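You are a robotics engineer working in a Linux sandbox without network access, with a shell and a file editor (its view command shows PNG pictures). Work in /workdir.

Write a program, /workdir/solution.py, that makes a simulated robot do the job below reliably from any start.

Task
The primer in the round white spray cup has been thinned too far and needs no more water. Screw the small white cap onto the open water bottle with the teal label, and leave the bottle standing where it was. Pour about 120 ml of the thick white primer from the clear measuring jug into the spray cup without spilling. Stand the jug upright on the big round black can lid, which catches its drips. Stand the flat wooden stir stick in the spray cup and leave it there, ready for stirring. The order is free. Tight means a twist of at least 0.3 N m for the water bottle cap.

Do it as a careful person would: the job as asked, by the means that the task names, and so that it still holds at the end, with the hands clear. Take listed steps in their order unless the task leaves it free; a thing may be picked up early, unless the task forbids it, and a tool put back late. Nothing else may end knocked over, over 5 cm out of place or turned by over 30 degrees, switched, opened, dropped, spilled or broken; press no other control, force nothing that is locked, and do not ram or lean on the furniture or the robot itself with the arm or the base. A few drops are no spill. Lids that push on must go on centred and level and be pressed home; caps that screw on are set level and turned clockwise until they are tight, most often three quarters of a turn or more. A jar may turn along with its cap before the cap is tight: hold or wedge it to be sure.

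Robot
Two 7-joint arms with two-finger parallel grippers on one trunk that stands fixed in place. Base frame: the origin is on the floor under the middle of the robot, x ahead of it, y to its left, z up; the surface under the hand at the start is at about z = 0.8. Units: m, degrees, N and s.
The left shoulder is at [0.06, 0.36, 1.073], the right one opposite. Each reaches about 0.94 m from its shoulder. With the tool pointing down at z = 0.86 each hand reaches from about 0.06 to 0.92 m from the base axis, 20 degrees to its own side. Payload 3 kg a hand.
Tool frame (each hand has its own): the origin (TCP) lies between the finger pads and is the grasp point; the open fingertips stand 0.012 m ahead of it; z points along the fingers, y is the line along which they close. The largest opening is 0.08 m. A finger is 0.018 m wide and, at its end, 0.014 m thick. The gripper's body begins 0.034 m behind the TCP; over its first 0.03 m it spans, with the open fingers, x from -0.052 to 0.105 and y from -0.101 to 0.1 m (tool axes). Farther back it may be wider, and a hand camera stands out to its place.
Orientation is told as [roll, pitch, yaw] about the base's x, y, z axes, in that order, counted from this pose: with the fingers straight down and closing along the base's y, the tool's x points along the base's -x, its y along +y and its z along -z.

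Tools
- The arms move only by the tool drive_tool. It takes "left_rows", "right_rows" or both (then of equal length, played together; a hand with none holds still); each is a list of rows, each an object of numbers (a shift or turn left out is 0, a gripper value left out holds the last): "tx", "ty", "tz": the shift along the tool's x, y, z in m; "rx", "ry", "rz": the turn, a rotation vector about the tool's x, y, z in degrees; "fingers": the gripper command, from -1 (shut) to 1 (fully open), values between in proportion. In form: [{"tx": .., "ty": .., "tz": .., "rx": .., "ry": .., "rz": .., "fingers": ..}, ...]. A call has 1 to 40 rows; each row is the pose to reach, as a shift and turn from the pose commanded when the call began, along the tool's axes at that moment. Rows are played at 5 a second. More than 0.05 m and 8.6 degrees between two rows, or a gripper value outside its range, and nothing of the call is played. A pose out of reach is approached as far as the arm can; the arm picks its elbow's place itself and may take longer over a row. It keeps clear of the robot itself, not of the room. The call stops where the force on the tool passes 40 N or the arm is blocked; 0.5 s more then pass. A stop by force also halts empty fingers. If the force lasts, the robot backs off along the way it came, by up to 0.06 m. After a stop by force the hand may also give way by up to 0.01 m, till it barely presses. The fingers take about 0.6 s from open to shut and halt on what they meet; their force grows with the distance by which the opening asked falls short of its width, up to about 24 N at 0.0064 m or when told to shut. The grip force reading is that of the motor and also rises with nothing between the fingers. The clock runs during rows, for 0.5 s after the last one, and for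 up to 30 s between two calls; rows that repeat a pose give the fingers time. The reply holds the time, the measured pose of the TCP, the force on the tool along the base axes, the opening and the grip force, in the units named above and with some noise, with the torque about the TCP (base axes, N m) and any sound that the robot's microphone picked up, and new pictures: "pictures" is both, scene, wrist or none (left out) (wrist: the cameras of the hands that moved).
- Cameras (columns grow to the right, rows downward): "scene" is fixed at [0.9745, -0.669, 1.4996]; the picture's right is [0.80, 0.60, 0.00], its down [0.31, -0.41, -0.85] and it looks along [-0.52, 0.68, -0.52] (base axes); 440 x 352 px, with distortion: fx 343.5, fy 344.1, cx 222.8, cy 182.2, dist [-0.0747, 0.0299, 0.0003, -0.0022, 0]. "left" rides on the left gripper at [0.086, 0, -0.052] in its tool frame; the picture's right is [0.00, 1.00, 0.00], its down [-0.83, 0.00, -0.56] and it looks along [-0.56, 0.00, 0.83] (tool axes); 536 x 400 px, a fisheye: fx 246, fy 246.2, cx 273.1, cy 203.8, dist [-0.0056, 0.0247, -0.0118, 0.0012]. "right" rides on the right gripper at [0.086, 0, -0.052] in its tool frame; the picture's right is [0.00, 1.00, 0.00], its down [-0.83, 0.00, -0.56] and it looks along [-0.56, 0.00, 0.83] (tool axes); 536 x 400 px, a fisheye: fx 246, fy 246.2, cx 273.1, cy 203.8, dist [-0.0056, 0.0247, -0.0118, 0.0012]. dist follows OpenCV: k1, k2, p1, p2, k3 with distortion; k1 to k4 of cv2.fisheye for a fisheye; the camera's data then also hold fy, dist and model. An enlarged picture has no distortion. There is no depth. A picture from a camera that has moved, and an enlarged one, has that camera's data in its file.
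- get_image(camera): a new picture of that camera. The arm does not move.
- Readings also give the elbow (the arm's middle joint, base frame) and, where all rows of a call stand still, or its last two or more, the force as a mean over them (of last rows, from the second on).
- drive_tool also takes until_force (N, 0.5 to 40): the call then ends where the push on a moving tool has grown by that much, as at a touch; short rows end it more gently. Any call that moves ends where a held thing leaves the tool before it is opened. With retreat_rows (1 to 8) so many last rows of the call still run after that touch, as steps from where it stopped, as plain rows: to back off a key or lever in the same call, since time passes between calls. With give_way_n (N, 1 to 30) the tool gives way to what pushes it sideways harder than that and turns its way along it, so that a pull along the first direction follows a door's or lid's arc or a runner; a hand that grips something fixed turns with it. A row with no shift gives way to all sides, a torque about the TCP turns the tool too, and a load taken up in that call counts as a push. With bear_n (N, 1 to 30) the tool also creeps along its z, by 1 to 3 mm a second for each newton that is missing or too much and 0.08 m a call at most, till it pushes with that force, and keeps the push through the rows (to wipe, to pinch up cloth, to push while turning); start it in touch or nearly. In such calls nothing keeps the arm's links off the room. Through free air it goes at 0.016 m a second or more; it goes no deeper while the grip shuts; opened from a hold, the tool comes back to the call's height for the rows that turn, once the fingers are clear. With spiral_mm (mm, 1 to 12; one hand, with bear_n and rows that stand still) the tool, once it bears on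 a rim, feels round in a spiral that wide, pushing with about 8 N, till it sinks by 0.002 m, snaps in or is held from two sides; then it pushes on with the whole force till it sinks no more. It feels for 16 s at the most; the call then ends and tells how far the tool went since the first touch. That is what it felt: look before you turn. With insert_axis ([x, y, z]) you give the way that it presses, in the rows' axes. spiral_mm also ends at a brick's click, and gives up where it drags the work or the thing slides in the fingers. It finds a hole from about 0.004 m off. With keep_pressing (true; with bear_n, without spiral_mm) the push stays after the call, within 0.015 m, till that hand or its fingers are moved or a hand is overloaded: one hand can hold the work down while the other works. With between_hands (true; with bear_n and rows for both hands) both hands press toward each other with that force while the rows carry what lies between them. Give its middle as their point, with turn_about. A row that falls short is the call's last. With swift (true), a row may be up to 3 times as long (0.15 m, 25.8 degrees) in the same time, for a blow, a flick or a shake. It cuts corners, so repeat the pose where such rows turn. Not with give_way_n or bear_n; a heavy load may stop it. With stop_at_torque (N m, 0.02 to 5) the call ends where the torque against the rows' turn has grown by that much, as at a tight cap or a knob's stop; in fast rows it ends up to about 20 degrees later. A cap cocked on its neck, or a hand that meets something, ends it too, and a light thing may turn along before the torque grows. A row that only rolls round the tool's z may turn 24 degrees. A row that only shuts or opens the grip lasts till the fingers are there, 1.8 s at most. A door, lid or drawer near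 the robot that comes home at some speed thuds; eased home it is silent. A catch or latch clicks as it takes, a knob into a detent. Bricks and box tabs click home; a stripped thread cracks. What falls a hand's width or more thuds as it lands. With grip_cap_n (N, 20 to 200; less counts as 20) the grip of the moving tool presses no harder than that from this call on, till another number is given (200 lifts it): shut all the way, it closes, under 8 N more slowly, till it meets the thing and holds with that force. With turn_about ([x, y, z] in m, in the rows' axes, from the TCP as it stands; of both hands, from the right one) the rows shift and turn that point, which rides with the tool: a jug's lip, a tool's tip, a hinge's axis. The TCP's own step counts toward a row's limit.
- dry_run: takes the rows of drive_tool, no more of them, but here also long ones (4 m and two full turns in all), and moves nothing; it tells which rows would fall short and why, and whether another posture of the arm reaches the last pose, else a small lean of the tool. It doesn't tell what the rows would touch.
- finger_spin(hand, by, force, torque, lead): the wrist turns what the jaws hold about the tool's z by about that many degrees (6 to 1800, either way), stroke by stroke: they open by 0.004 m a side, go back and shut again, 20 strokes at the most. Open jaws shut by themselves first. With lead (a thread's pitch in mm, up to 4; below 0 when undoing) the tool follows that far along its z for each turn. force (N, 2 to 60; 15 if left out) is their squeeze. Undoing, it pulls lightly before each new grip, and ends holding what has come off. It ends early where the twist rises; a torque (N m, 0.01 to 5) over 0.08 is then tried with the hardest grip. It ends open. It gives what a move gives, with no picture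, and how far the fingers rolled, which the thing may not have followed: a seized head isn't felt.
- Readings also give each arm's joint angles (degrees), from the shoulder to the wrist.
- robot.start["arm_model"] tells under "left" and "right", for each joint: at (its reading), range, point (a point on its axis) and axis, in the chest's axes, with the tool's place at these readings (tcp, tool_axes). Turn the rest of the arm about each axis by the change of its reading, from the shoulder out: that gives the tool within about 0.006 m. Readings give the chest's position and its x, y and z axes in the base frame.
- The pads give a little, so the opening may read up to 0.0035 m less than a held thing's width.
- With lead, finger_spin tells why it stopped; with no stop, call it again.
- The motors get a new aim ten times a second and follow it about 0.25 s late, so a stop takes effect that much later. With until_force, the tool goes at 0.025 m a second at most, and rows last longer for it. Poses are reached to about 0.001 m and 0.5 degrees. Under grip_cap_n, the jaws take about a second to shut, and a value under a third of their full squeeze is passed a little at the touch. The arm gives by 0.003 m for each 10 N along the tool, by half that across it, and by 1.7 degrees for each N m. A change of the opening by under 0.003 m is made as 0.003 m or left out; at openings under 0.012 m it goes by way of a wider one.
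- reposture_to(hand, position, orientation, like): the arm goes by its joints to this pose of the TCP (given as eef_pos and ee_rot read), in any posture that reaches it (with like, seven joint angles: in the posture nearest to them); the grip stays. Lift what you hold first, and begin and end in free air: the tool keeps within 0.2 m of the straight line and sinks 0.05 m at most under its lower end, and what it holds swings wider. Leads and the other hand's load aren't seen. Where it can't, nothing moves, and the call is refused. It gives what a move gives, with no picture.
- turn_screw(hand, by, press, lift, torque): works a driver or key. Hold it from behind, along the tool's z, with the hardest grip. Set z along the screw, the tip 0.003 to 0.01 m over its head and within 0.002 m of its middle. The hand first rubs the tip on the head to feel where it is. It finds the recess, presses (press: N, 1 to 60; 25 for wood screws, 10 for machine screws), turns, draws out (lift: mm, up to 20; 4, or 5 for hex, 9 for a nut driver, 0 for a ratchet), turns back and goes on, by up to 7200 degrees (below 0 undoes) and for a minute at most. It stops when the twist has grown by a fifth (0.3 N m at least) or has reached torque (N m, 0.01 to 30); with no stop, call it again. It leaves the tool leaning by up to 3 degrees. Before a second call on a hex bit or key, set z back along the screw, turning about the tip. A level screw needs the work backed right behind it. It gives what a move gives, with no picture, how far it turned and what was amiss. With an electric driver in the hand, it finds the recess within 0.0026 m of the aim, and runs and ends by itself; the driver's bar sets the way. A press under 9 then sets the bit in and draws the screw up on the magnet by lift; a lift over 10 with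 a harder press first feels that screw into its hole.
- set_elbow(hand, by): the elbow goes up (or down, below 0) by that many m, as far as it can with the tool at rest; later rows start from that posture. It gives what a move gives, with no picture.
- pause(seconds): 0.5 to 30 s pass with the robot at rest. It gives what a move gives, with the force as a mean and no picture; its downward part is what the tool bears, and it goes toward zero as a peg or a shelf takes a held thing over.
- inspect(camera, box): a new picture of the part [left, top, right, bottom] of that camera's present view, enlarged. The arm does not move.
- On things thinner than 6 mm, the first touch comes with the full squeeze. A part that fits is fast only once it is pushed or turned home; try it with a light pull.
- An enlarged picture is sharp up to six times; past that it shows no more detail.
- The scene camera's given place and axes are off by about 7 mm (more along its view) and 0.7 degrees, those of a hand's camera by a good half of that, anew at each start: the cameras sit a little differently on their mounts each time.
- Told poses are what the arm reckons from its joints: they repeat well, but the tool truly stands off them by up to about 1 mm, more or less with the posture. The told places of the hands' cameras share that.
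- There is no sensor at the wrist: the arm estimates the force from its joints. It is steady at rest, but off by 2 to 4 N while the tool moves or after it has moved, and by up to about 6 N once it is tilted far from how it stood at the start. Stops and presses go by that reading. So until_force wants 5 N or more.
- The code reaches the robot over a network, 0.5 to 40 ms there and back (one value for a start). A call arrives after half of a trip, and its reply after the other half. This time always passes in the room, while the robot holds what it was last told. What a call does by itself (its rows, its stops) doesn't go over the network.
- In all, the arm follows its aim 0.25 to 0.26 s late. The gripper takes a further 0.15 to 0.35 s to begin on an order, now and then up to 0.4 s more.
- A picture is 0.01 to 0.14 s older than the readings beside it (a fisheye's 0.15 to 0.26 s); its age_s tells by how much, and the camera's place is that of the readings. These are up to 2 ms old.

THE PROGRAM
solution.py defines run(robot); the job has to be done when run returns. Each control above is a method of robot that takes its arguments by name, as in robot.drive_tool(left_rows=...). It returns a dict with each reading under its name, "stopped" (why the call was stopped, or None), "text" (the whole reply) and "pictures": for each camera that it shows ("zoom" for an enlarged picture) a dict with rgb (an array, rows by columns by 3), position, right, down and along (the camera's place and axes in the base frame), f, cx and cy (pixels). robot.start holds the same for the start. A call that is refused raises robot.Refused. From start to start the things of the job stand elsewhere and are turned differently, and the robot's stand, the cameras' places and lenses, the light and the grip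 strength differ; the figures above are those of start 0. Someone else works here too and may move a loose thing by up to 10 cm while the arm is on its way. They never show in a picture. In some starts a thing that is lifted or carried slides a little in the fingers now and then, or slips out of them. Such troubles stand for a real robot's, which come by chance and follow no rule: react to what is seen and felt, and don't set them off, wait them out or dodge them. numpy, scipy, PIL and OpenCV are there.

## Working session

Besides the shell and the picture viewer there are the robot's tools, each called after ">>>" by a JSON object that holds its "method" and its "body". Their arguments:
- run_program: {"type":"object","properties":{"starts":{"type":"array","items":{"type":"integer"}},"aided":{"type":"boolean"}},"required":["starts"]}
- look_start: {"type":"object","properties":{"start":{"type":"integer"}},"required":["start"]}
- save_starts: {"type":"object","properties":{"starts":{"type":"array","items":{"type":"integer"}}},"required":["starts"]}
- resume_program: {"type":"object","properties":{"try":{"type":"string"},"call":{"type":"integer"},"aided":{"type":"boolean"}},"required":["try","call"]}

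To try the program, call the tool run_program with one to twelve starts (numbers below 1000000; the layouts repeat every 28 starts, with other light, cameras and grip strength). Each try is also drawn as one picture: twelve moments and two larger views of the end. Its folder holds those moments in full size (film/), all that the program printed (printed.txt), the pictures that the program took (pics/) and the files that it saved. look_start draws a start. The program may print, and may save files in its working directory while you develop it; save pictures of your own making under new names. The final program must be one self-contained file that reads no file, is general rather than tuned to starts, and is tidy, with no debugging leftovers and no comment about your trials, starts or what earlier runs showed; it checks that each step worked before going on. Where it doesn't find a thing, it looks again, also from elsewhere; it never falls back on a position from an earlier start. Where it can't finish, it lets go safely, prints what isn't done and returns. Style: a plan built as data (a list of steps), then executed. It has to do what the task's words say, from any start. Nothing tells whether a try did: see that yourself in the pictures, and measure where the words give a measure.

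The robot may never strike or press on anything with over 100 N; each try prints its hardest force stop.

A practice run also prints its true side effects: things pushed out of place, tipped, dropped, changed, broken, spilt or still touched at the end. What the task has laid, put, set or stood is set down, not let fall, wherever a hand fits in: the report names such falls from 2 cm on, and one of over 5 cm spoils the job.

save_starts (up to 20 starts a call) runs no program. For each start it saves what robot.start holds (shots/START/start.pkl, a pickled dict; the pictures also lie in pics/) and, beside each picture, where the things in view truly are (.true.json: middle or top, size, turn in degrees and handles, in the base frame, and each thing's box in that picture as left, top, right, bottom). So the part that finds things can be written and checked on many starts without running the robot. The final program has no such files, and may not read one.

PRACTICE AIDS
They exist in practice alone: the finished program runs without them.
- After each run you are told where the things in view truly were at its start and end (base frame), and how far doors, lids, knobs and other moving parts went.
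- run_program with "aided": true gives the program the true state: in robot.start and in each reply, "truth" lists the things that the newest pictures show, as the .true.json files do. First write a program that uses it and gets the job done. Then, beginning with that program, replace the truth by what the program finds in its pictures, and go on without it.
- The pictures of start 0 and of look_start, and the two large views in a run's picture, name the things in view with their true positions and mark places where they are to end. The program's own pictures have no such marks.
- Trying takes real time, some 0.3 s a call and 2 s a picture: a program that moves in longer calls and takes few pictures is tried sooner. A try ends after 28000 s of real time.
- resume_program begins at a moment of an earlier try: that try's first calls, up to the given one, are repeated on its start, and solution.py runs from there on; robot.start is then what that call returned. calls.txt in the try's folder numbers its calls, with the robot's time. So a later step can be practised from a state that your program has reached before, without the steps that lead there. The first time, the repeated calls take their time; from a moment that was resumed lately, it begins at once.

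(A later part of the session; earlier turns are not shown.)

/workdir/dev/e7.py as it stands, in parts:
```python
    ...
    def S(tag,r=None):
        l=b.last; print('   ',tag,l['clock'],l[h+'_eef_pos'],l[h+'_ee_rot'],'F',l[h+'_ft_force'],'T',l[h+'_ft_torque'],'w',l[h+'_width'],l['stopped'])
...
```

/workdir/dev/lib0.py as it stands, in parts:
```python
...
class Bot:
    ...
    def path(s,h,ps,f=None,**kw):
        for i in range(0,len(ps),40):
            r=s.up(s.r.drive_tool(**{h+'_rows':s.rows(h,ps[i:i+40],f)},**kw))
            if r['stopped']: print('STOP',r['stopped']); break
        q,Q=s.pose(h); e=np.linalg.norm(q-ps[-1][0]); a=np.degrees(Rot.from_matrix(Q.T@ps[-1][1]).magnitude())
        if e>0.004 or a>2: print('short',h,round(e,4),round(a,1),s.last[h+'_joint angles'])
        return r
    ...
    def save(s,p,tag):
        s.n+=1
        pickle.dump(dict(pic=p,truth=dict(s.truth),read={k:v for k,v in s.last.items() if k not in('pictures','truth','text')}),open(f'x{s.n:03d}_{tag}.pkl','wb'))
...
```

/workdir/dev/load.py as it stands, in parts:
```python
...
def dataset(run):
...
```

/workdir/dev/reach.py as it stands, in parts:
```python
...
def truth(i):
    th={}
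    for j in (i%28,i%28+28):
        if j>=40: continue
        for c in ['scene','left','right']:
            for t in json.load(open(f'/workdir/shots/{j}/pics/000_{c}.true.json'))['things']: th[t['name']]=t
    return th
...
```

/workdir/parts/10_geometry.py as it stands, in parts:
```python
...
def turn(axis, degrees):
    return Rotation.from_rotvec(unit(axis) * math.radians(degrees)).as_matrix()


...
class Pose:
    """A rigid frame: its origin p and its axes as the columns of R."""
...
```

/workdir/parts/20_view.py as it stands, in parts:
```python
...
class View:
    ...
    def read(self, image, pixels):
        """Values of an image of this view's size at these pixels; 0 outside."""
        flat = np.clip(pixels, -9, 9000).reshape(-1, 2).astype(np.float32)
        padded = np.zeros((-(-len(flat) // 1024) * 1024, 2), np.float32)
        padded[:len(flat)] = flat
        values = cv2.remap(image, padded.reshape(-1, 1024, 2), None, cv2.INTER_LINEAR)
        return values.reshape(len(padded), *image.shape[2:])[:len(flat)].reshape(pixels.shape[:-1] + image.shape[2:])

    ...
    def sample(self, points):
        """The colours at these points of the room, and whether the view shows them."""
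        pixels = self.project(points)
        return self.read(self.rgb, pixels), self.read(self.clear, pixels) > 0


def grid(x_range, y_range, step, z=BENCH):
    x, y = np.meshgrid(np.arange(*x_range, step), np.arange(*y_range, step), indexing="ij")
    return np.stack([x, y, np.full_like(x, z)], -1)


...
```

```bash
cd /workdir; cat dev/reach.py dev/e5.py dev/e7.py dev/e6.py dev/t_spot.py dev/t_jug.py dev/mp.py dev/mont.py dev/mk.sh; cat shots/0/pics/*scene.true.json | head -c 3000
```

```text
import sys,json,pickle,numpy as np
sys.path.insert(0,'dev')
from lib0 import *
Z=np.array([0,0,1.])
SH={'left':np.array([0.06,0.36,1.073]),'right':np.array([0.06,-0.36,1.073])}
def truth(i):
    th={}
    for j in (i%28,i%28+28):
        if j>=40: continue
        for c in ['scene','left','right']:
            for t in json.load(open(f'/workdir/shots/{j}/pics/000_{c}.true.json'))['things']: th[t['name']]=t
    return th
def margin(h,p,z):
    C=p-0.207*z; v=SH[h]-C; a=v@z; r=np.linalg.norm(v-a*z); return 0.719-np.hypot(a,r-0.088)
def pourpose(cup,az,th,al,be,dep):
    # jug frame: x=spout dir
    w=rz(al)@np.array([-1.,0,0]); z=unit(-Z-0.08*w); y=unit(w-z*(w@z)); z=rot(y,be)@z
    g=(0.0588-0.08*dep)*w+(0.145-dep)*Z
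    J=rz(az)@rot([0,1,0],th); sp=np.array([0.072,0,0.145])
    return np.array([cup[0],cup[1],0.945])+J@(g-sp),J@z
if __name__=='__main__':
  for i in range(28):
    cup=truth(i)['spray cup']['centre']; out=[]
    h=min(SH,key=lambda h:np.linalg.norm((SH[h]-cup)[:2])); d=np.linalg.norm((SH[h]-cup)[:2])
    if d<0.78: continue
    for al,bes,dep in [(22,[0],0.025),(22,[-25,25],0.012),(40,[0],0.025),(40,[-25,25],0.012),(60,[0],0.025),(60,[-25,25],0.012),(90,[0],.025),(90,[-25,25],.012)]:
        best=max((min(margin(h,*pourpose(cup,az,th,s*al,be,dep)) for th in (55,78)),az,s*al,be) for az in range(90,271,5) for s in(1,-1) for be in bes)
        out.append('%.3f(%d,%d,%d)'%best)
    print(i,h,round(d,3),*out)
def run(robot):
    b=Bot(robot); T=b.truth; Z=np.array([0,0,1.])
    t=T['measuring jug']; u=hdir(t['yaw']); c=np.array(t['centre'])-0.0145*u; c[2]=0.8
    J0=rz(t['yaw']+180); cup=np.array(T['spray cup']['centre']); lid=np.array(T['primer can lid']['centre'])
    h='left'; o='right'
    def S(tag):
        l=b.last; print('   ',tag,l['clock'],l[h+'_eef_pos'],'F',l[h+'_ft_force'],'T',l[h+'_ft_torque'],'w',l[h+'_width'],l[h+'_joint angles'])
    def tj(tag):
        t=T['measuring jug']; print(tag,t['centre'],t['yaw'],t['tilt'],{k:v for k,v in t.items() if k not in('centre','yaw','tilt','size','name','box','foot_top_z','handles')})
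    def top(cc,tag):
        p,R=b.lookpose(cc+0.37*Z,cc,[-1,0,0]); b.move(h,p,R,hold=2); pic=b.pic(h,tag); b.zoom(h,boxat(pic,cc+0.1*Z,90),tag+'z')
    b.move(o,[0.45,-0.45,1.2],R0)
    top(c,'top0')
    al,be,dep=25,-15,0.018
    w=rz(al)@np.array([-1.,0,0]); z=unit(-Z-0.08*w); y=unit(w-z*(w@z)); z=rot(y,be)@z
    G=np.column_stack([np.cross(y,z),y,z]); g=(0.0578-0.08*dep)*w+(0.145-dep)*Z
    sp=np.array([0.072,0,0.145])
    az=200
    def pour(th,hh=0.945):
        J=rz(az)@rot([0,1,0],th); return np.array([cup[0],cup[1],hh])-0.008*hdir(az)+J@(g-sp),J@G
    p,R=c+J0@g,J0@G
    b.move(h,p+0.1*Z,R,f=-0.3); b.move(h,p,R,step=0.02,hold=1); b.grip(h,-1,6); S('closed')
    b.move(h,p+0.13*Z,R,step=0.015,hold=2); S('lifted'); b.pic(h,'inhand'); tj('lift')
    r=robot.dry_run(left_rows=b.rows(h,[pour(0,1.08),pour(40,0.99),pour(80),(pour(80)[0]+[0.4,0,0],pour(80)[1])])); print(r)
    # observer
    mouth=np.array([cup[0],cup[1],0.94])
    po,Ro=b.lookpose(mouth+0.30*hdir(az+90)+0.10*Z,mouth+0.04*Z,[0,0,-1]); 
    Ro=frame(hdir(az-90)*np.cos(0.1)-Z*np.sin(0.1),Z); po=mouth+0.27*hdir(az+90)+0.0*Z
    b.move(o,po+0.2*Z,Ro); b.move(o,po,Ro)
    b.move(h,*pour(0,1.08),step=0.02,dstep=4); b.move(h,*pour(40,0.99),step=0.02,dstep=4); b.move(h,*pour(50),step=0.01,dstep=2,hold=1)
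    pic=b.pic(o,'obs'); bx=boxat(pic,mouth+0.04*Z-0.05*hdir(az),105); bx=np.clip(bx,0,[536,400,536,400])
    b.pic(h,'inhand50')
    for th in (54,57,60,62,64,66,68,70,72):
        b.move(h,*pour(th),dstep=1,hold=3); b.zoom(o,bx,'th%d'%th); S(th); tj(th)
        if th in(66,72):
            b.up(robot.pause(seconds=4)); b.zoom(o,bx,'w%d'%th)
    b.pic(h,'inhand72')
    b.up(robot.pause(seconds=10)); b.zoom(o,bx,'w')
    b.path(h,[pour(a) for a in range(70,49,-4)]); b.zoom(o,bx,'back'); b.up(robot.pause(seconds=2))
    b.move(h,*pour(40,0.99),step=0.02,dstep=4); b.move(h,*pour(0,1.08),step=0.02,dstep=4)
    J=rz(az+30); L=np.array([lid[0],lid[1],0.806])
    b.move(h,L+J@g+0.12*Z,J@G,step=0.02,dstep=4); b.move(h,L+J@g+0.01*Z,J@G,step=0.02)
    b.move(h,L+J@g-0.008*Z,J@G,step=0.003,until_force=6); S('down')
    b.grip(h,-0.3,5); p,R=b.pose(h); b.move(h,p+0.1*Z,R)
    top(L-0.006*Z,'top1'); tj('end'); print(T['spray cup'])
def run(robot):
    b=Bot(robot); T=b.truth; Z=np.array([0,0,1.])
    h='right'; o='left'
    def S(tag,r=None):
        l=b.last; print('   ',tag,l['clock'],l[h+'_eef_pos'],l[h+'_ee_rot'],'F',l[h+'_ft_force'],'T',l[h+'_ft_torque'],'w',l[h+'_width'],l['stopped'])
    def tt(tag):
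        b.zoom(o,bx,tag); print(tag,[(k[6:],T[k]['centre'],T[k]['yaw'],T[k]['tilt'],T[k]['foot_top_z']) for k in('water bottle','water bottle cap')])
    Ro=frame(-np.array([0,1.,0])*np.cos(0.0),Z); Ro=rot([1,0,0],-20)@Ro
    b.move(o,[0.45,0.30,1.25],Ro)
    b.move(h,[0.45,-0.15,1.15],R0,hold=2); pic=b.pic(o,'full'); b.zoom(o,np.clip(boxat(pic,[0.45,-0.15,1.27],100),0,400),'hand0'); print(b.last['right_eef_pos'],b.last['right_ee_rot'])
    b.move(h,[0.45,-0.15,1.15],rz(90)@R0,hold=2); b.zoom(o,np.clip(boxat(pic,[0.45,-0.15,1.27],100),0,400),'hand90'); print(b.last['right_eef_pos'],b.last['right_ee_rot'])
    b.pic(h)
    cap=np.array(T['water bottle cap']['centre']); bot=np.array(T['water bottle']['centre'])
    Ro=frame(hdir(-70),Z); po=bot-0.25*hdir(-70); po[2]=1.02; b.move(o,po,Ro,hold=2); pic=b.pic(o); bx=boxat(pic,bot+0.1*Z,35)
    Rg=rz(60)@R0
    b.move(h,[cap[0],cap[1],1.1],Rg,f=0.3); b.move(h,[cap[0],cap[1],0.83],Rg); b.move(h,[cap[0],cap[1],0.8135],Rg,step=0.005,hold=1); b.pic(h,'atcap')
    b.grip(h,-1,5); S('closed'); b.move(h,[cap[0],cap[1],1.05],Rg); pic2=b.pic(h,'capinhand'); 
    b.move(h,[bot[0],bot[1],1.05],rz(90)@R0); b.move(h,[bot[0],bot[1],1.018],hold=2); tt('above'); b.pic(h,'aboveown')
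    b.move(h,[bot[0],bot[1],0.995],step=0.002,until_force=6); S('touch'); tt('touch')
    for k in range(3):
        r=b.up(robot.drive_tool(right_rows=[dict(rz=8.0*(i+1)) for i in range(7)],bear_n=8,stop_at_torque=0.35)); S('turn'); tt('turn%d'%k)
    r=b.up(robot.finger_spin(hand=h,by=360,force=24,torque=0.4,lead=3)); print(r['text'][:600]); tt('spin')
    p,R=b.pose(h); b.grip(h,0.3); b.move(h,p+0.05*Z); tt('end')
def run(robot):
    b=Bot(robot); T=b.truth; Z=np.array([0,0,1.]); data=[]
    def rec(tag,h,p):
        data.append(dict(tag=tag,hand=h,pic=p,truth={k:dict(v) for k,v in T.items()},pos=b.last[h+'_eef_pos'],rot=b.last[h+'_ee_rot'],width=b.last[h+'_width'],q=b.last[h+'_joint angles']))
    def both(PL,PR):
        rows={}; N=1
        for h,(p,R) in (('left',PL),('right',PR)):
            p0,r0=b.pose(h); N=max(N,int(np.ceil(max(np.linalg.norm(p-p0)/0.045,np.degrees(Rot.from_matrix(r0.T@R).magnitude())/8))))
        for h,(p,R) in (('left',PL),('right',PR)):
            p0,r0=b.pose(h); v=Rot.from_matrix(r0.T@R).as_rotvec()
            rows[h+'_rows']=b.rows(h,[(p0+(p-p0)*k/N,r0@Rot.from_rotvec(v*k/N).as_matrix()) for k in list(range(1,N+1))+[N,N]],1)
        r=b.up(robot.drive_tool(**rows,pictures='wrist'))
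        if r['stopped']: print(r['stopped'])
        return r
    for k,(x,y,z,pitch,yaw) in enumerate([(0.46,0.2,1.14,34,0),(0.6,0.22,1.17,0,0),(0.5,0.25,1.15,0,-80),(0.55,0.25,1.15,0,-165)]):
        P=[(np.array([x,s*y,z]),rz(s*yaw)@rot([0,1,0],pitch)@R0) for s in(1,-1)]
        r=both(*P)
        for h in('left','right'): rec('survey%d'%k,h,r['pictures'][h])
    both((np.array([0.5,0.3,1.15]),rz(-80)@R0),(np.array([0.5,-0.3,1.15]),rz(80)@R0))
    both((np.array([0.45,0.45,1.2]),R0),(np.array([0.45,-0.45,1.2]),R0))
    def shot(h,p,R,tag,zs):
        r=b.move(h,p,R,hold=2,pictures='wrist'); pic=r['pictures'][h]; rec(tag,h,pic)
        for nm,t,hf in zs:
            bx=np.clip(boxat(pic,t,hf),0,[536,400,536,400])
            try: rec(tag+'_'+nm,h,b.up(robot.inspect(camera=h,box=[int(v) for v in bx]))['pictures']['zoom'])
            except robot.Refused as e: print(e)
    C=lambda n:np.array(T[n]['centre'])
    jug,cup,bot,cap,st=C('measuring jug'),C('spray cup'),C('water bottle'),C('water bottle cap'),C('stir stick')
    hc='left' if cup[1]>0 else 'right'
    def cupshot(h):
        sh=np.array([0.06,0.36 if h=='left' else -0.36,0]); d=cup-sh; d[2]=0; a=np.degrees(np.arctan2(d[1],d[0])); L=np.linalg.norm(d)
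        p=sh+unit(d)*min(L-0.05,0.72); p[2]=1.08
        shot(h,p,rz(a)@R0,'cup',[('z',cup+0.04*Z,75)])
    shot('left',*b.lookpose(jug+0.30*Z,jug,[-1,0,0]),'jug',[('z',jug+0.03*Z,105)])
    shot('left',jug+[-0.06,0,0.18],R0,'jug2',[('z',jug+0.03*Z,115)])
    if hc=='left': cupshot('left')
    b.move('left',[0.45,0.45,1.2],R0)
    shot('right',*b.lookpose(bot+0.27*Z,bot,[-1,0,0]),'bottle',[('z',bot,60)])
    shot('right',bot+[0,0,0.15],R0,'bottle2',[('z',bot+0.09*Z,70)])
    shot('right',*b.lookpose(st+0.36*Z,st,[-1,0,0]),'stick',[('z',st,115)])
    if hc=='right': cupshot('right')
    pickle.dump(data,open('data.pkl','wb'))
exec(open('/workdir/dev/load.py').read())
NM={'cup':'spray cup','primer':'measuring jug','cap':'water bottle cap','lid':'primer can lid','bottle':'water bottle','can':'primer can'}
def tpos(T,n):
    if NM[n] not in T: return None
    t=T[NM[n]]; c=np.array(t['centre'])
    return c-0.0145*heading(t['yaw']) if n=='primer' else c
if __name__=='__main__':
  for i in range(12):
    V,T=dataset(f'runs/008_start{i}'); vs=[v for k,v in V.items() if k.startswith('survey')]
    out=[]; t0=time.time()
    for n in NM:
        p,s,s2=spot(vs,n,WORK_AREA if n!='can' else ((0.5,1.3),(-0.6,0.6))); t=tpos(T,n)
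        out.append('%s %s %.2f/%.2f'%(n,'%.0f'%(1000*apart(p,t)) if t is not None else np.round(p[:2],2),s,s2))
    print(i,' | '.join(out),'%.0fs'%(time.time()-t0))
exec(open('/workdir/dev/t_spot.py').read().split("if __name__")[0])
lin=lambda i,o:np.clip((i-o)[...,1:].mean(-1),-0.1,0.8)
acc=0; acc2=0; res=[]
for i in range(12):
    V,T=dataset(f'runs/008_start{i}'); c=tpos(T,'primer'); yaw=T['measuring jug']['yaw']
    a,b=V['jug_z'],V['jug2_z']
    def sc(p):
        ring=circle([p[0],p[1],0.8+p[2]],p[3],120)
        far=ring[np.r_[95:120,0:25]]
        i1,o1,s1,_=edge_steps(b,far,2.0,closed=False)
        return evidence([a],lambda v:ring,lin,2.0)+0.5*(lin(i1,o1)*s1).sum()/s1.sum()
    best=max((climb(sc,[c[0],c[1],h,r],[.001,.001,.002,.001],0.01) for h in (0.035,0.045,0.055) for r in(0.047,0.049)),key=lambda t:t[1])
    p=best[0]; print(i,np.round((p[:2]-c[:2])*1000,1),p[2:],round(best[1],2)); res.append(p[2:])
    P=grid((-0.12,0.09),(-0.075,0.075),0.00025,0.145); J=Pose(at(p,0.8),turn(Z,yaw+180))
    im=a.sample(J@P)[0]; acc=acc+im/12
res=np.array(res); print(np.polyfit(res[:,0],res[:,1],1))
im=np.clip((acc.transpose(1,0,2)-60)*1.7,0,255).astype(np.uint8).copy()
for x in np.arange(-0.12,0.09,0.01):
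    u=int(round((x+0.12)/0.00025)); im[::8,u]=(255,0,0); cv2.putText(im,'%d'%round(x*100),(u+2,10),0,0.33,(255,255,0))
for y in np.arange(-0.07,0.075,0.01):
    u=int(round((y+0.075)/0.00025)); im[u,::8]=(255,0,0); cv2.putText(im,'%d'%round(y*100),(2,u-2),0,0.33,(255,255,0))
Image.fromarray(im).save('dev/v.png')
import sys, numpy as np
from PIL import Image
sys.path.insert(0,'/workdir/dev')
from mont import mont
# usage: mp.py out cols scale files...
out,cols,sc=sys.argv[1],int(sys.argv[2]),float(sys.argv[3])
ims=[]
for f in sys.argv[4:]:
    if f.endswith('.pkl'):
        import pickle; d=pickle.load(open(f,'rb')); i=Image.fromarray((d['pic'] if 'pic' in d else d)['rgb'])
    else: i=Image.open(f).convert('RGB')
    ims.append(np.array(i.resize((int(i.width*sc),int(i.height*sc)),Image.LANCZOS)))
mont(ims,cols,out,[f.split('/')[-1] for f in sys.argv[4:]])
import pickle, sys, numpy as np
from PIL import Image, ImageDraw
def mont(ims, cols, out, labels=None):
    w=max(i.shape[1] for i in ims); h=max(i.shape[0] for i in ims)
    rows=(len(ims)+cols-1)//cols
    M=Image.new('RGB',(w*cols,h*rows))
    d=ImageDraw.Draw(M)
    for k,i in enumerate(ims):
        M.paste(Image.fromarray(i),((k%cols)*w,(k//cols)*h))
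        if labels: d.text(((k%cols)*w+3,(k//cols)*h+3),str(labels[k]),fill=(255,0,0))
    M.save(out)
if __name__=='__main__':
    for c in ['scene','left','right']:
        for b in range(0,28,12):
            ids=list(range(b,min(b+12,40)))
            mont([pickle.load(open(f'shots/{i}/start.pkl','rb'))['pictures'][c]['rgb'] for i in ids],4,f'dev/m_{c}_{b}.png',ids)
#!/bin/bash
cat /workdir/dev/lib0.py "$1" > /workdir/solution.py
{"time_s": 0.0, "things": [{"name": "water bottle", "centre": [0.386, -0.261, 0.899], "size": [0.062, 0.062, 0.199], "yaw": -81.0, "tilt": 0, "foot_top_z": [0.8, 0.999], "box": [131, 213, 160, 280]}, {"name": "measuring jug", "centre": [0.475, 0.018, 0.872], "size": [0.173, 0.12, 0.145], "yaw": 87.0, "tilt": 0, "foot_top_z": [0.8, 0.945], "handles": [[0.479, 0.098, 0.88]], "box": [212, 188, 254, 248]}, {"name": "spray cup", "centre": [0.852, 0.028, 0.86], "size": [0.131, 0.131, 0.119], "yaw": 4.0, "tilt": 0, "foot_top_z": [0.801, 0.92], "box": [326, 244, 381, 306]}, {"name": "primer can lid", "centre": [0.48, 0.28, 0.804], "size": [0.168, 0.168, 0.009], "yaw": -90.0, "tilt": 0, "foot_top_z": [0.8, 0.809], "box": [255, 186, 300, 212]}, {"name": "stir stick", "centre": [0.338, 0.05, 0.802], "size": [0.305, 0.028, 0.004], "yaw": -97.0, "tilt": 0, "foot_top_z": [0.8, 0.803], "box": [170, 196, 240, 237]}, {"name": "water bottle cap", "centre": [0.47, -0.25, 0.805], "size": [0.03, 0.03, 0.01], "yaw": -90.0, "tilt": 0, "foot_top_z": [0.8, 0.81], "box": [167, 279, 179, 290]}]}
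```

View /workdir/start0/pics/000_scene.png

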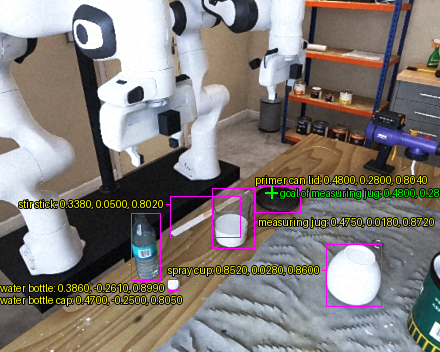

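```bash
cd /workdir; ls runs/007_start5; python dev/mp.py dev/v.png 3 0.9 runs/007_start5/x003_inhand.pkl runs/007_start5/x005_inhand50.pkl runs/007_start5/x017_inhand72.pkl runs/007_start5/x002_top0z.pkl runs/007_start5/x021_top1z.pkl runs/007_start5/x012_w66.pkl
```

```text
calls.txt
film
film.png
pics
printed.txt
solution.py
x001_top0.pkl
x002_top0z.pkl
x003_inhand.pkl
x004_obs.pkl
x005_inhand50.pkl
x006_th54.pkl
x007_th57.pkl
x008_th60.pkl
x009_th62.pkl
x010_th64.pkl
x011_th66.pkl
x012_w66.pkl
x013_th68.pkl
x014_th70.pkl
x015_th72.pkl
x016_w72.pkl
x017_inhand72.pkl
x018_w.pkl
x019_back.pkl
x020_top1.pkl
x021_top1z.pkl
```

View /workdir/dev/v.png

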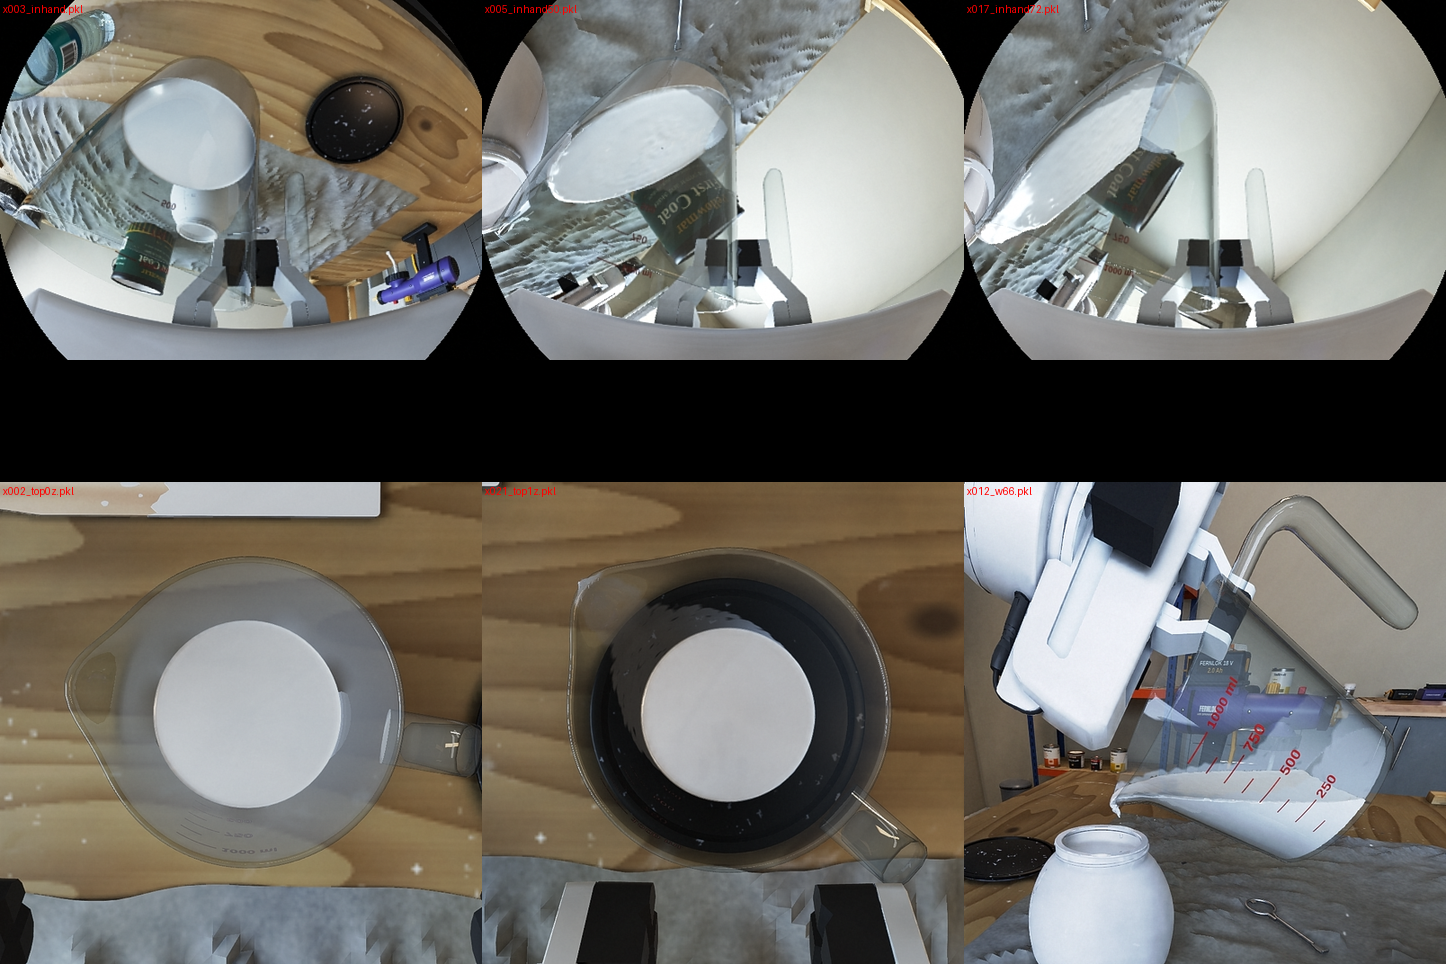

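```bash
cd /workdir; cat > dev/t_stick0.py <<'E'
exec(open('/workdir/dev/load.py').read())
rows=[]
for i in range(12):
    V,T=dataset(f'runs/008_start{i}'); t=T['stir stick']
    P=grid((-0.17,0.17),(-0.024,0.024),0.0005,0.0035); S=Pose(at(t['centre'],0.8),turn(Z,t['yaw']))
    im=V['stick_z'].sample(S@P)[0].transpose(1,0,2); rows.append(np.clip(im,0,255).astype(np.uint8)); print(i,t['centre'],t['yaw'],t['size'],t['foot_top_z'])
M=np.hstack([np.vstack(rows[:6]),np.vstack(rows[6:])]); Image.fromarray(M).save('dev/v.png')
E
python dev/t_stick0.py
```

```text
0 [0.338, 0.05, 0.802] -97.0 [0.305, 0.028, 0.004] [0.8, 0.803]
1 [0.344, -0.098, 0.802] 108.0 [0.305, 0.028, 0.004] [0.8, 0.803]
2 [0.27, -0.05, 0.802] -90.0 [0.305, 0.028, 0.004] [0.8, 0.803]
3 [0.402, -0.195, 0.802] 92.0 [0.305, 0.028, 0.004] [0.8, 0.803]
4 [0.282, -0.196, 0.802] 87.0 [0.305, 0.028, 0.004] [0.8, 0.803]
5 [0.225, -0.115, 0.802] 90.0 [0.305, 0.028, 0.004] [0.8, 0.803]
6 [0.356, 0.082, 0.802] -110.0 [0.305, 0.028, 0.004] [0.8, 0.803]
7 [0.306, -0.059, 0.802] -90.0 [0.305, 0.028, 0.004] [0.8, 0.803]
8 [0.278, -0.052, 0.802] 84.0 [0.305, 0.028, 0.004] [0.8, 0.803]
9 [0.254, -0.071, 0.802] -86.0 [0.305, 0.028, 0.004] [0.8, 0.803]
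10 [0.32, 0.0, 0.802] -90.0 [0.305, 0.028, 0.004] [0.8, 0.803]
11 [0.27, -0.15, 0.802] -90.0 [0.305, 0.028, 0.004] [0.8, 0.803]
```

View /workdir/dev/v.png

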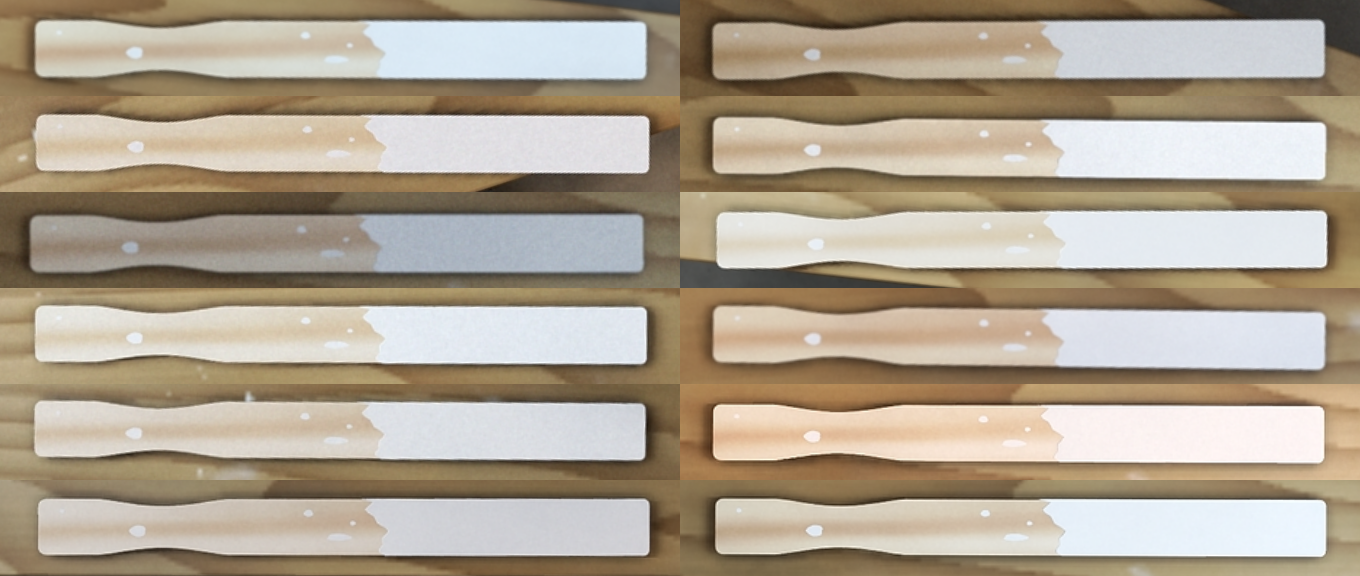

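```bash
cd /workdir; python - <<'E'
import pickle,numpy as np
np.set_printoptions(precision=3,suppress=True,linewidth=200)
s=pickle.load(open('shots/0/start.pkl','rb'))
print(list(s.keys()))
for h in('left','right'):
    m=s['arm_model'][h]; print(type(m), m if not isinstance(m,dict) else {k:v for k,v in m.items() if k!='joints'})
    for j in m.get('joints',[]): print(j)
for i in (1,2,3,7,13,21,30):
    s=pickle.load(open(f'shots/{i}/start.pkl','rb')); print(i,s['chest position'],s['left_eef_pos'],s['right_eef_pos'],s['left_joint angles'],s['arm_model']['left']['joints'][1]['point'] if 'joints' in s['arm_model']['left'] else '')
E
python - <<'E'
import sys; sys.path.insert(0,'/workdir/dev')
from reach import *
for i in range(28):
    T=truth(i); f=lambda n:('%.2f,%.2f'%tuple(T[n]['centre'][:2]) if n in T else '-')
    print(i,'jug',f('measuring jug'),int(T['measuring jug']['yaw']),'cup',f('spray cup'),'lid',f('primer can lid'),'bot',f('water bottle'),'stick',f('stir stick'),int(T['stir stick']['yaw']),'can',f('primer can'))
E
```

```text
['stopped', 'text', 'clock', 'left_eef_pos', 'left_ee_rot', 'left_ft_force', 'left_ft_torque', 'left_width', 'left_grasp_force', 'left_joint angles', 'left_elbow', 'right_eef_pos', 'right_ee_rot', 'right_ft_force', 'right_ft_torque', 'right_width', 'right_grasp_force', 'right_joint angles', 'right_elbow', 'chest position', 'chest axes', 'pictures', 'arm_model']
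<class 'dict'> {'at': [9.04, -17.46, 8.73, 114.65, 2.67, 82.55, 17.1], 'range': [[-164.0, 164.0], [-99.0, 99.0], [-164.0, 164.0], [6.0, 174.0], [-164.0, 164.0], [-33.0, 179.0], [-209.0, 119.0]], 'point': [[0.06, 0.36, 0.0], [0.06, 0.36, 0.0], [-0.0336, 0.3749, 0.3014], [0.0412, 0.3503, 0.3259], [0.4143, 0.2321, 0.3584], [0.4143, 0.2321, 0.3584], [0.4986, 0.2062, 0.2515]], 'axis': [[0.0, 0.0, -1.0], [0.1571, 0.9876, 0.0], [0.2964, -0.0471, -0.9539], [0.2982, 0.9534, 0.0455], [-0.9483, 0.2904, 0.1283], [0.2928, 0.9562, -0.0006], [-0.0012, 0.001, 1.0]], 'slides': [False, False, False, False, False, False, False], 'tcp': [0.4987, 0.2061, 0.1515], 'tool_axes': [[-1.0, -0.0013, -0.0012], [-0.0013, 1.0, -0.001], [0.0012, -0.001, -1.0]]}
<class 'dict'> {'at': [3.93, -19.17, 4.49, 116.5, 1.48, 82.67, 7.99], 'range': [[-164.0, 164.0], [-99.0, 99.0], [-164.0, 164.0], [6.0, 174.0], [-164.0, 164.0], [-33.0, 179.0], [-209.0, 119.0]], 'point': [[0.06, -0.36, 0.0], [0.06, -0.36, 0.0], [-0.0435, -0.3671, 0.2985], [0.0335, -0.3553, 0.3255], [0.4209, -0.2989, 0.358], [0.4209, -0.2989, 0.358], [0.5079, -0.2867, 0.2509]], 'axis': [[0.0, 0.0, 1.0], [-0.0685, 0.9977, 0.0], [-0.3276, -0.0225, 0.9445], [-0.142, 0.9895, -0.0257], [0.9821, 0.1376, -0.1284], [-0.1388, 0.9903, -0.0002], [-0.0009, -0.0003, -1.0]], 'slides': [False, False, False, False, False, False, False], 'tcp': [0.5078, -0.2867, 0.1509], 'tool_axes': [[-1.0, 0.0002, 0.0009], [0.0002, 1.0, -0.0003], [-0.0009, -0.0003, -1.0]]}
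1 [-0.0002, 0.0001, 1.0731] [0.6165, 0.1203, 1.1594] [0.5339, -0.3461, 1.1748] [18.9, 7.9, 4.7, 95.4, -0.6, 76.7, 23.7] 
2 [0.0001, -0.0, 1.0729] [0.5355, 0.1715, 1.251] [0.5896, -0.3519, 1.2377] [16.0, -8.5, 5.2, 101.7, 0.7, 86.7, 21.0] 
3 [-0.0, -0.0001, 1.0729] [0.5786, 0.3783, 1.1638] [0.5181, -0.1889, 1.1709] [-2.0, -7.8, 0.0, 113.8, 0.0, 74.0, -2.0] 
7 [-0.0001, 0.0001, 1.073] [0.3336, 0.0396, 1.1628] [0.4341, -0.3343, 1.1753] [42.5, -25.2, 5.9, 130.7, 2.6, 74.3, 47.2] 
13 [0.0002, 0.0, 1.0731] [0.5501, 0.2305, 1.2562] [0.5833, -0.216, 1.1955] [7.1, -9.1, 6.9, 101.6, 1.1, 87.5, 13.9] 
21 [0.0001, -0.0002, 1.073] [0.6703, 0.1688, 1.176] [0.4386, -0.3223, 1.194] [13.7, 14.6, 4.4, 83.8, -1.1, 81.6, 18.1] 
30 [0.0001, 0.0, 1.073] [0.656, 0.1942, 1.1654] [0.5149, -0.3159, 1.2477] [11.0, 10.4, 5.0, 91.3, -0.9, 78.4, 16.2] 
0 jug 0.47,0.02 87 cup 0.85,0.03 lid 0.48,0.28 bot 0.39,-0.26 stick 0.34,0.05 -97 can -
1 jug 0.49,-0.01 -89 cup 0.67,-0.16 lid 0.48,0.28 bot 0.45,-0.36 stick 0.34,-0.10 108 can -
2 jug 0.39,0.03 -86 cup 0.86,-0.13 lid 0.38,0.28 bot 0.40,-0.18 stick 0.27,-0.05 -90 can 1.00,0.21
3 jug 0.53,0.12 63 cup 0.77,0.21 lid 0.53,0.33 bot 0.56,-0.05 stick 0.40,-0.20 92 can -
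4 jug 0.41,0.07 -90 cup 0.69,-0.12 lid 0.38,0.28 bot 0.35,-0.12 stick 0.28,-0.20 87 can -
5 jug 0.36,-0.03 81 cup 0.61,-0.02 lid 0.38,0.18 bot 0.34,-0.23 stick 0.23,-0.12 90 can -
6 jug 0.51,0.12 -90 cup 0.74,-0.06 lid 0.48,0.33 bot 0.51,-0.07 stick 0.36,0.08 -110 can -
7 jug 0.42,-0.04 105 cup 0.80,-0.11 lid 0.43,0.23 bot 0.44,-0.22 stick 0.31,-0.06 -90 can -
8 jug 0.34,0.20 -11 cup 0.62,-0.14 lid 0.43,0.38 bot 0.40,0.02 stick 0.28,-0.05 84 can -
9 jug 0.41,0.07 -90 cup 0.73,0.00 lid 0.38,0.28 bot 0.39,-0.36 stick 0.25,-0.07 -86 can -
10 jug 0.41,0.07 -91 cup 0.66,0.20 lid 0.43,0.33 bot 0.44,-0.10 stick 0.32,0.00 -90 can -
11 jug 0.38,-0.06 -66 cup 0.70,-0.36 lid 0.38,0.18 bot 0.39,-0.22 stick 0.27,-0.15 -90 can -
12 jug 0.52,0.15 -102 cup 0.72,0.26 lid 0.53,0.38 bot 0.51,-0.02 stick 0.42,0.05 -90 can -
13 jug 0.39,0.10 -89 cup 0.81,0.06 lid 0.38,0.33 bot 0.39,-0.05 stick 0.24,-0.09 -76 can -
14 jug 0.48,0.04 81 cup 0.87,-0.03 lid 0.48,0.28 bot 0.48,-0.35 stick 0.36,-0.10 99 can -
15 jug 0.47,-0.00 -106 cup 0.75,-0.11 lid 0.48,0.33 bot 0.37,-0.23 stick 0.37,0.00 -90 can -
16 jug 0.51,-0.04 -90 cup 0.88,-0.22 lid 0.48,0.18 bot 0.40,-0.43 stick 0.35,-0.01 -89 can -
17 jug 0.41,0.12 -90 cup 0.64,0.21 lid 0.38,0.33 bot 0.34,-0.13 stick 0.24,0.04 87 can -
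18 jug 0.41,0.01 -90 cup 0.63,-0.27 lid 0.38,0.23 bot 0.40,-0.14 stick 0.23,-0.10 88 can -
19 jug 0.47,-0.02 -99 cup 0.68,0.14 lid 0.48,0.23 bot 0.48,-0.38 stick 0.37,-0.10 -90 can -
20 jug 0.40,0.06 -82 cup 0.64,0.09 lid 0.38,0.33 bot 0.41,-0.13 stick 0.26,0.05 76 can -
21 jug 0.57,0.03 -92 cup 0.86,0.01 lid 0.58,0.28 bot 0.62,-0.37 stick 0.45,-0.19 86 can -
22 jug 0.53,0.11 109 cup 0.73,0.07 lid 0.53,0.33 bot 0.52,-0.07 stick 0.39,-0.22 -77 can -
23 jug 0.46,0.15 -87 cup 0.80,0.14 lid 0.48,0.38 bot 0.49,-0.03 stick 0.37,0.05 -90 can -
24 jug 0.42,0.10 -66 cup 0.82,0.09 lid 0.43,0.33 bot 0.34,-0.20 stick 0.26,-0.05 -90 can -
25 jug 0.56,0.01 -90 cup 0.83,-0.18 lid 0.53,0.23 bot 0.53,-0.22 stick 0.38,-0.01 93 can -
26 jug 0.46,0.12 -90 cup 0.84,-0.14 lid 0.43,0.33 bot 0.43,-0.04 stick 0.31,-0.18 -67 can -
27 jug 0.58,0.05 64 cup 0.83,0.02 lid 0.58,0.28 bot 0.62,-0.17 stick 0.47,-0.05 -90 can -
```

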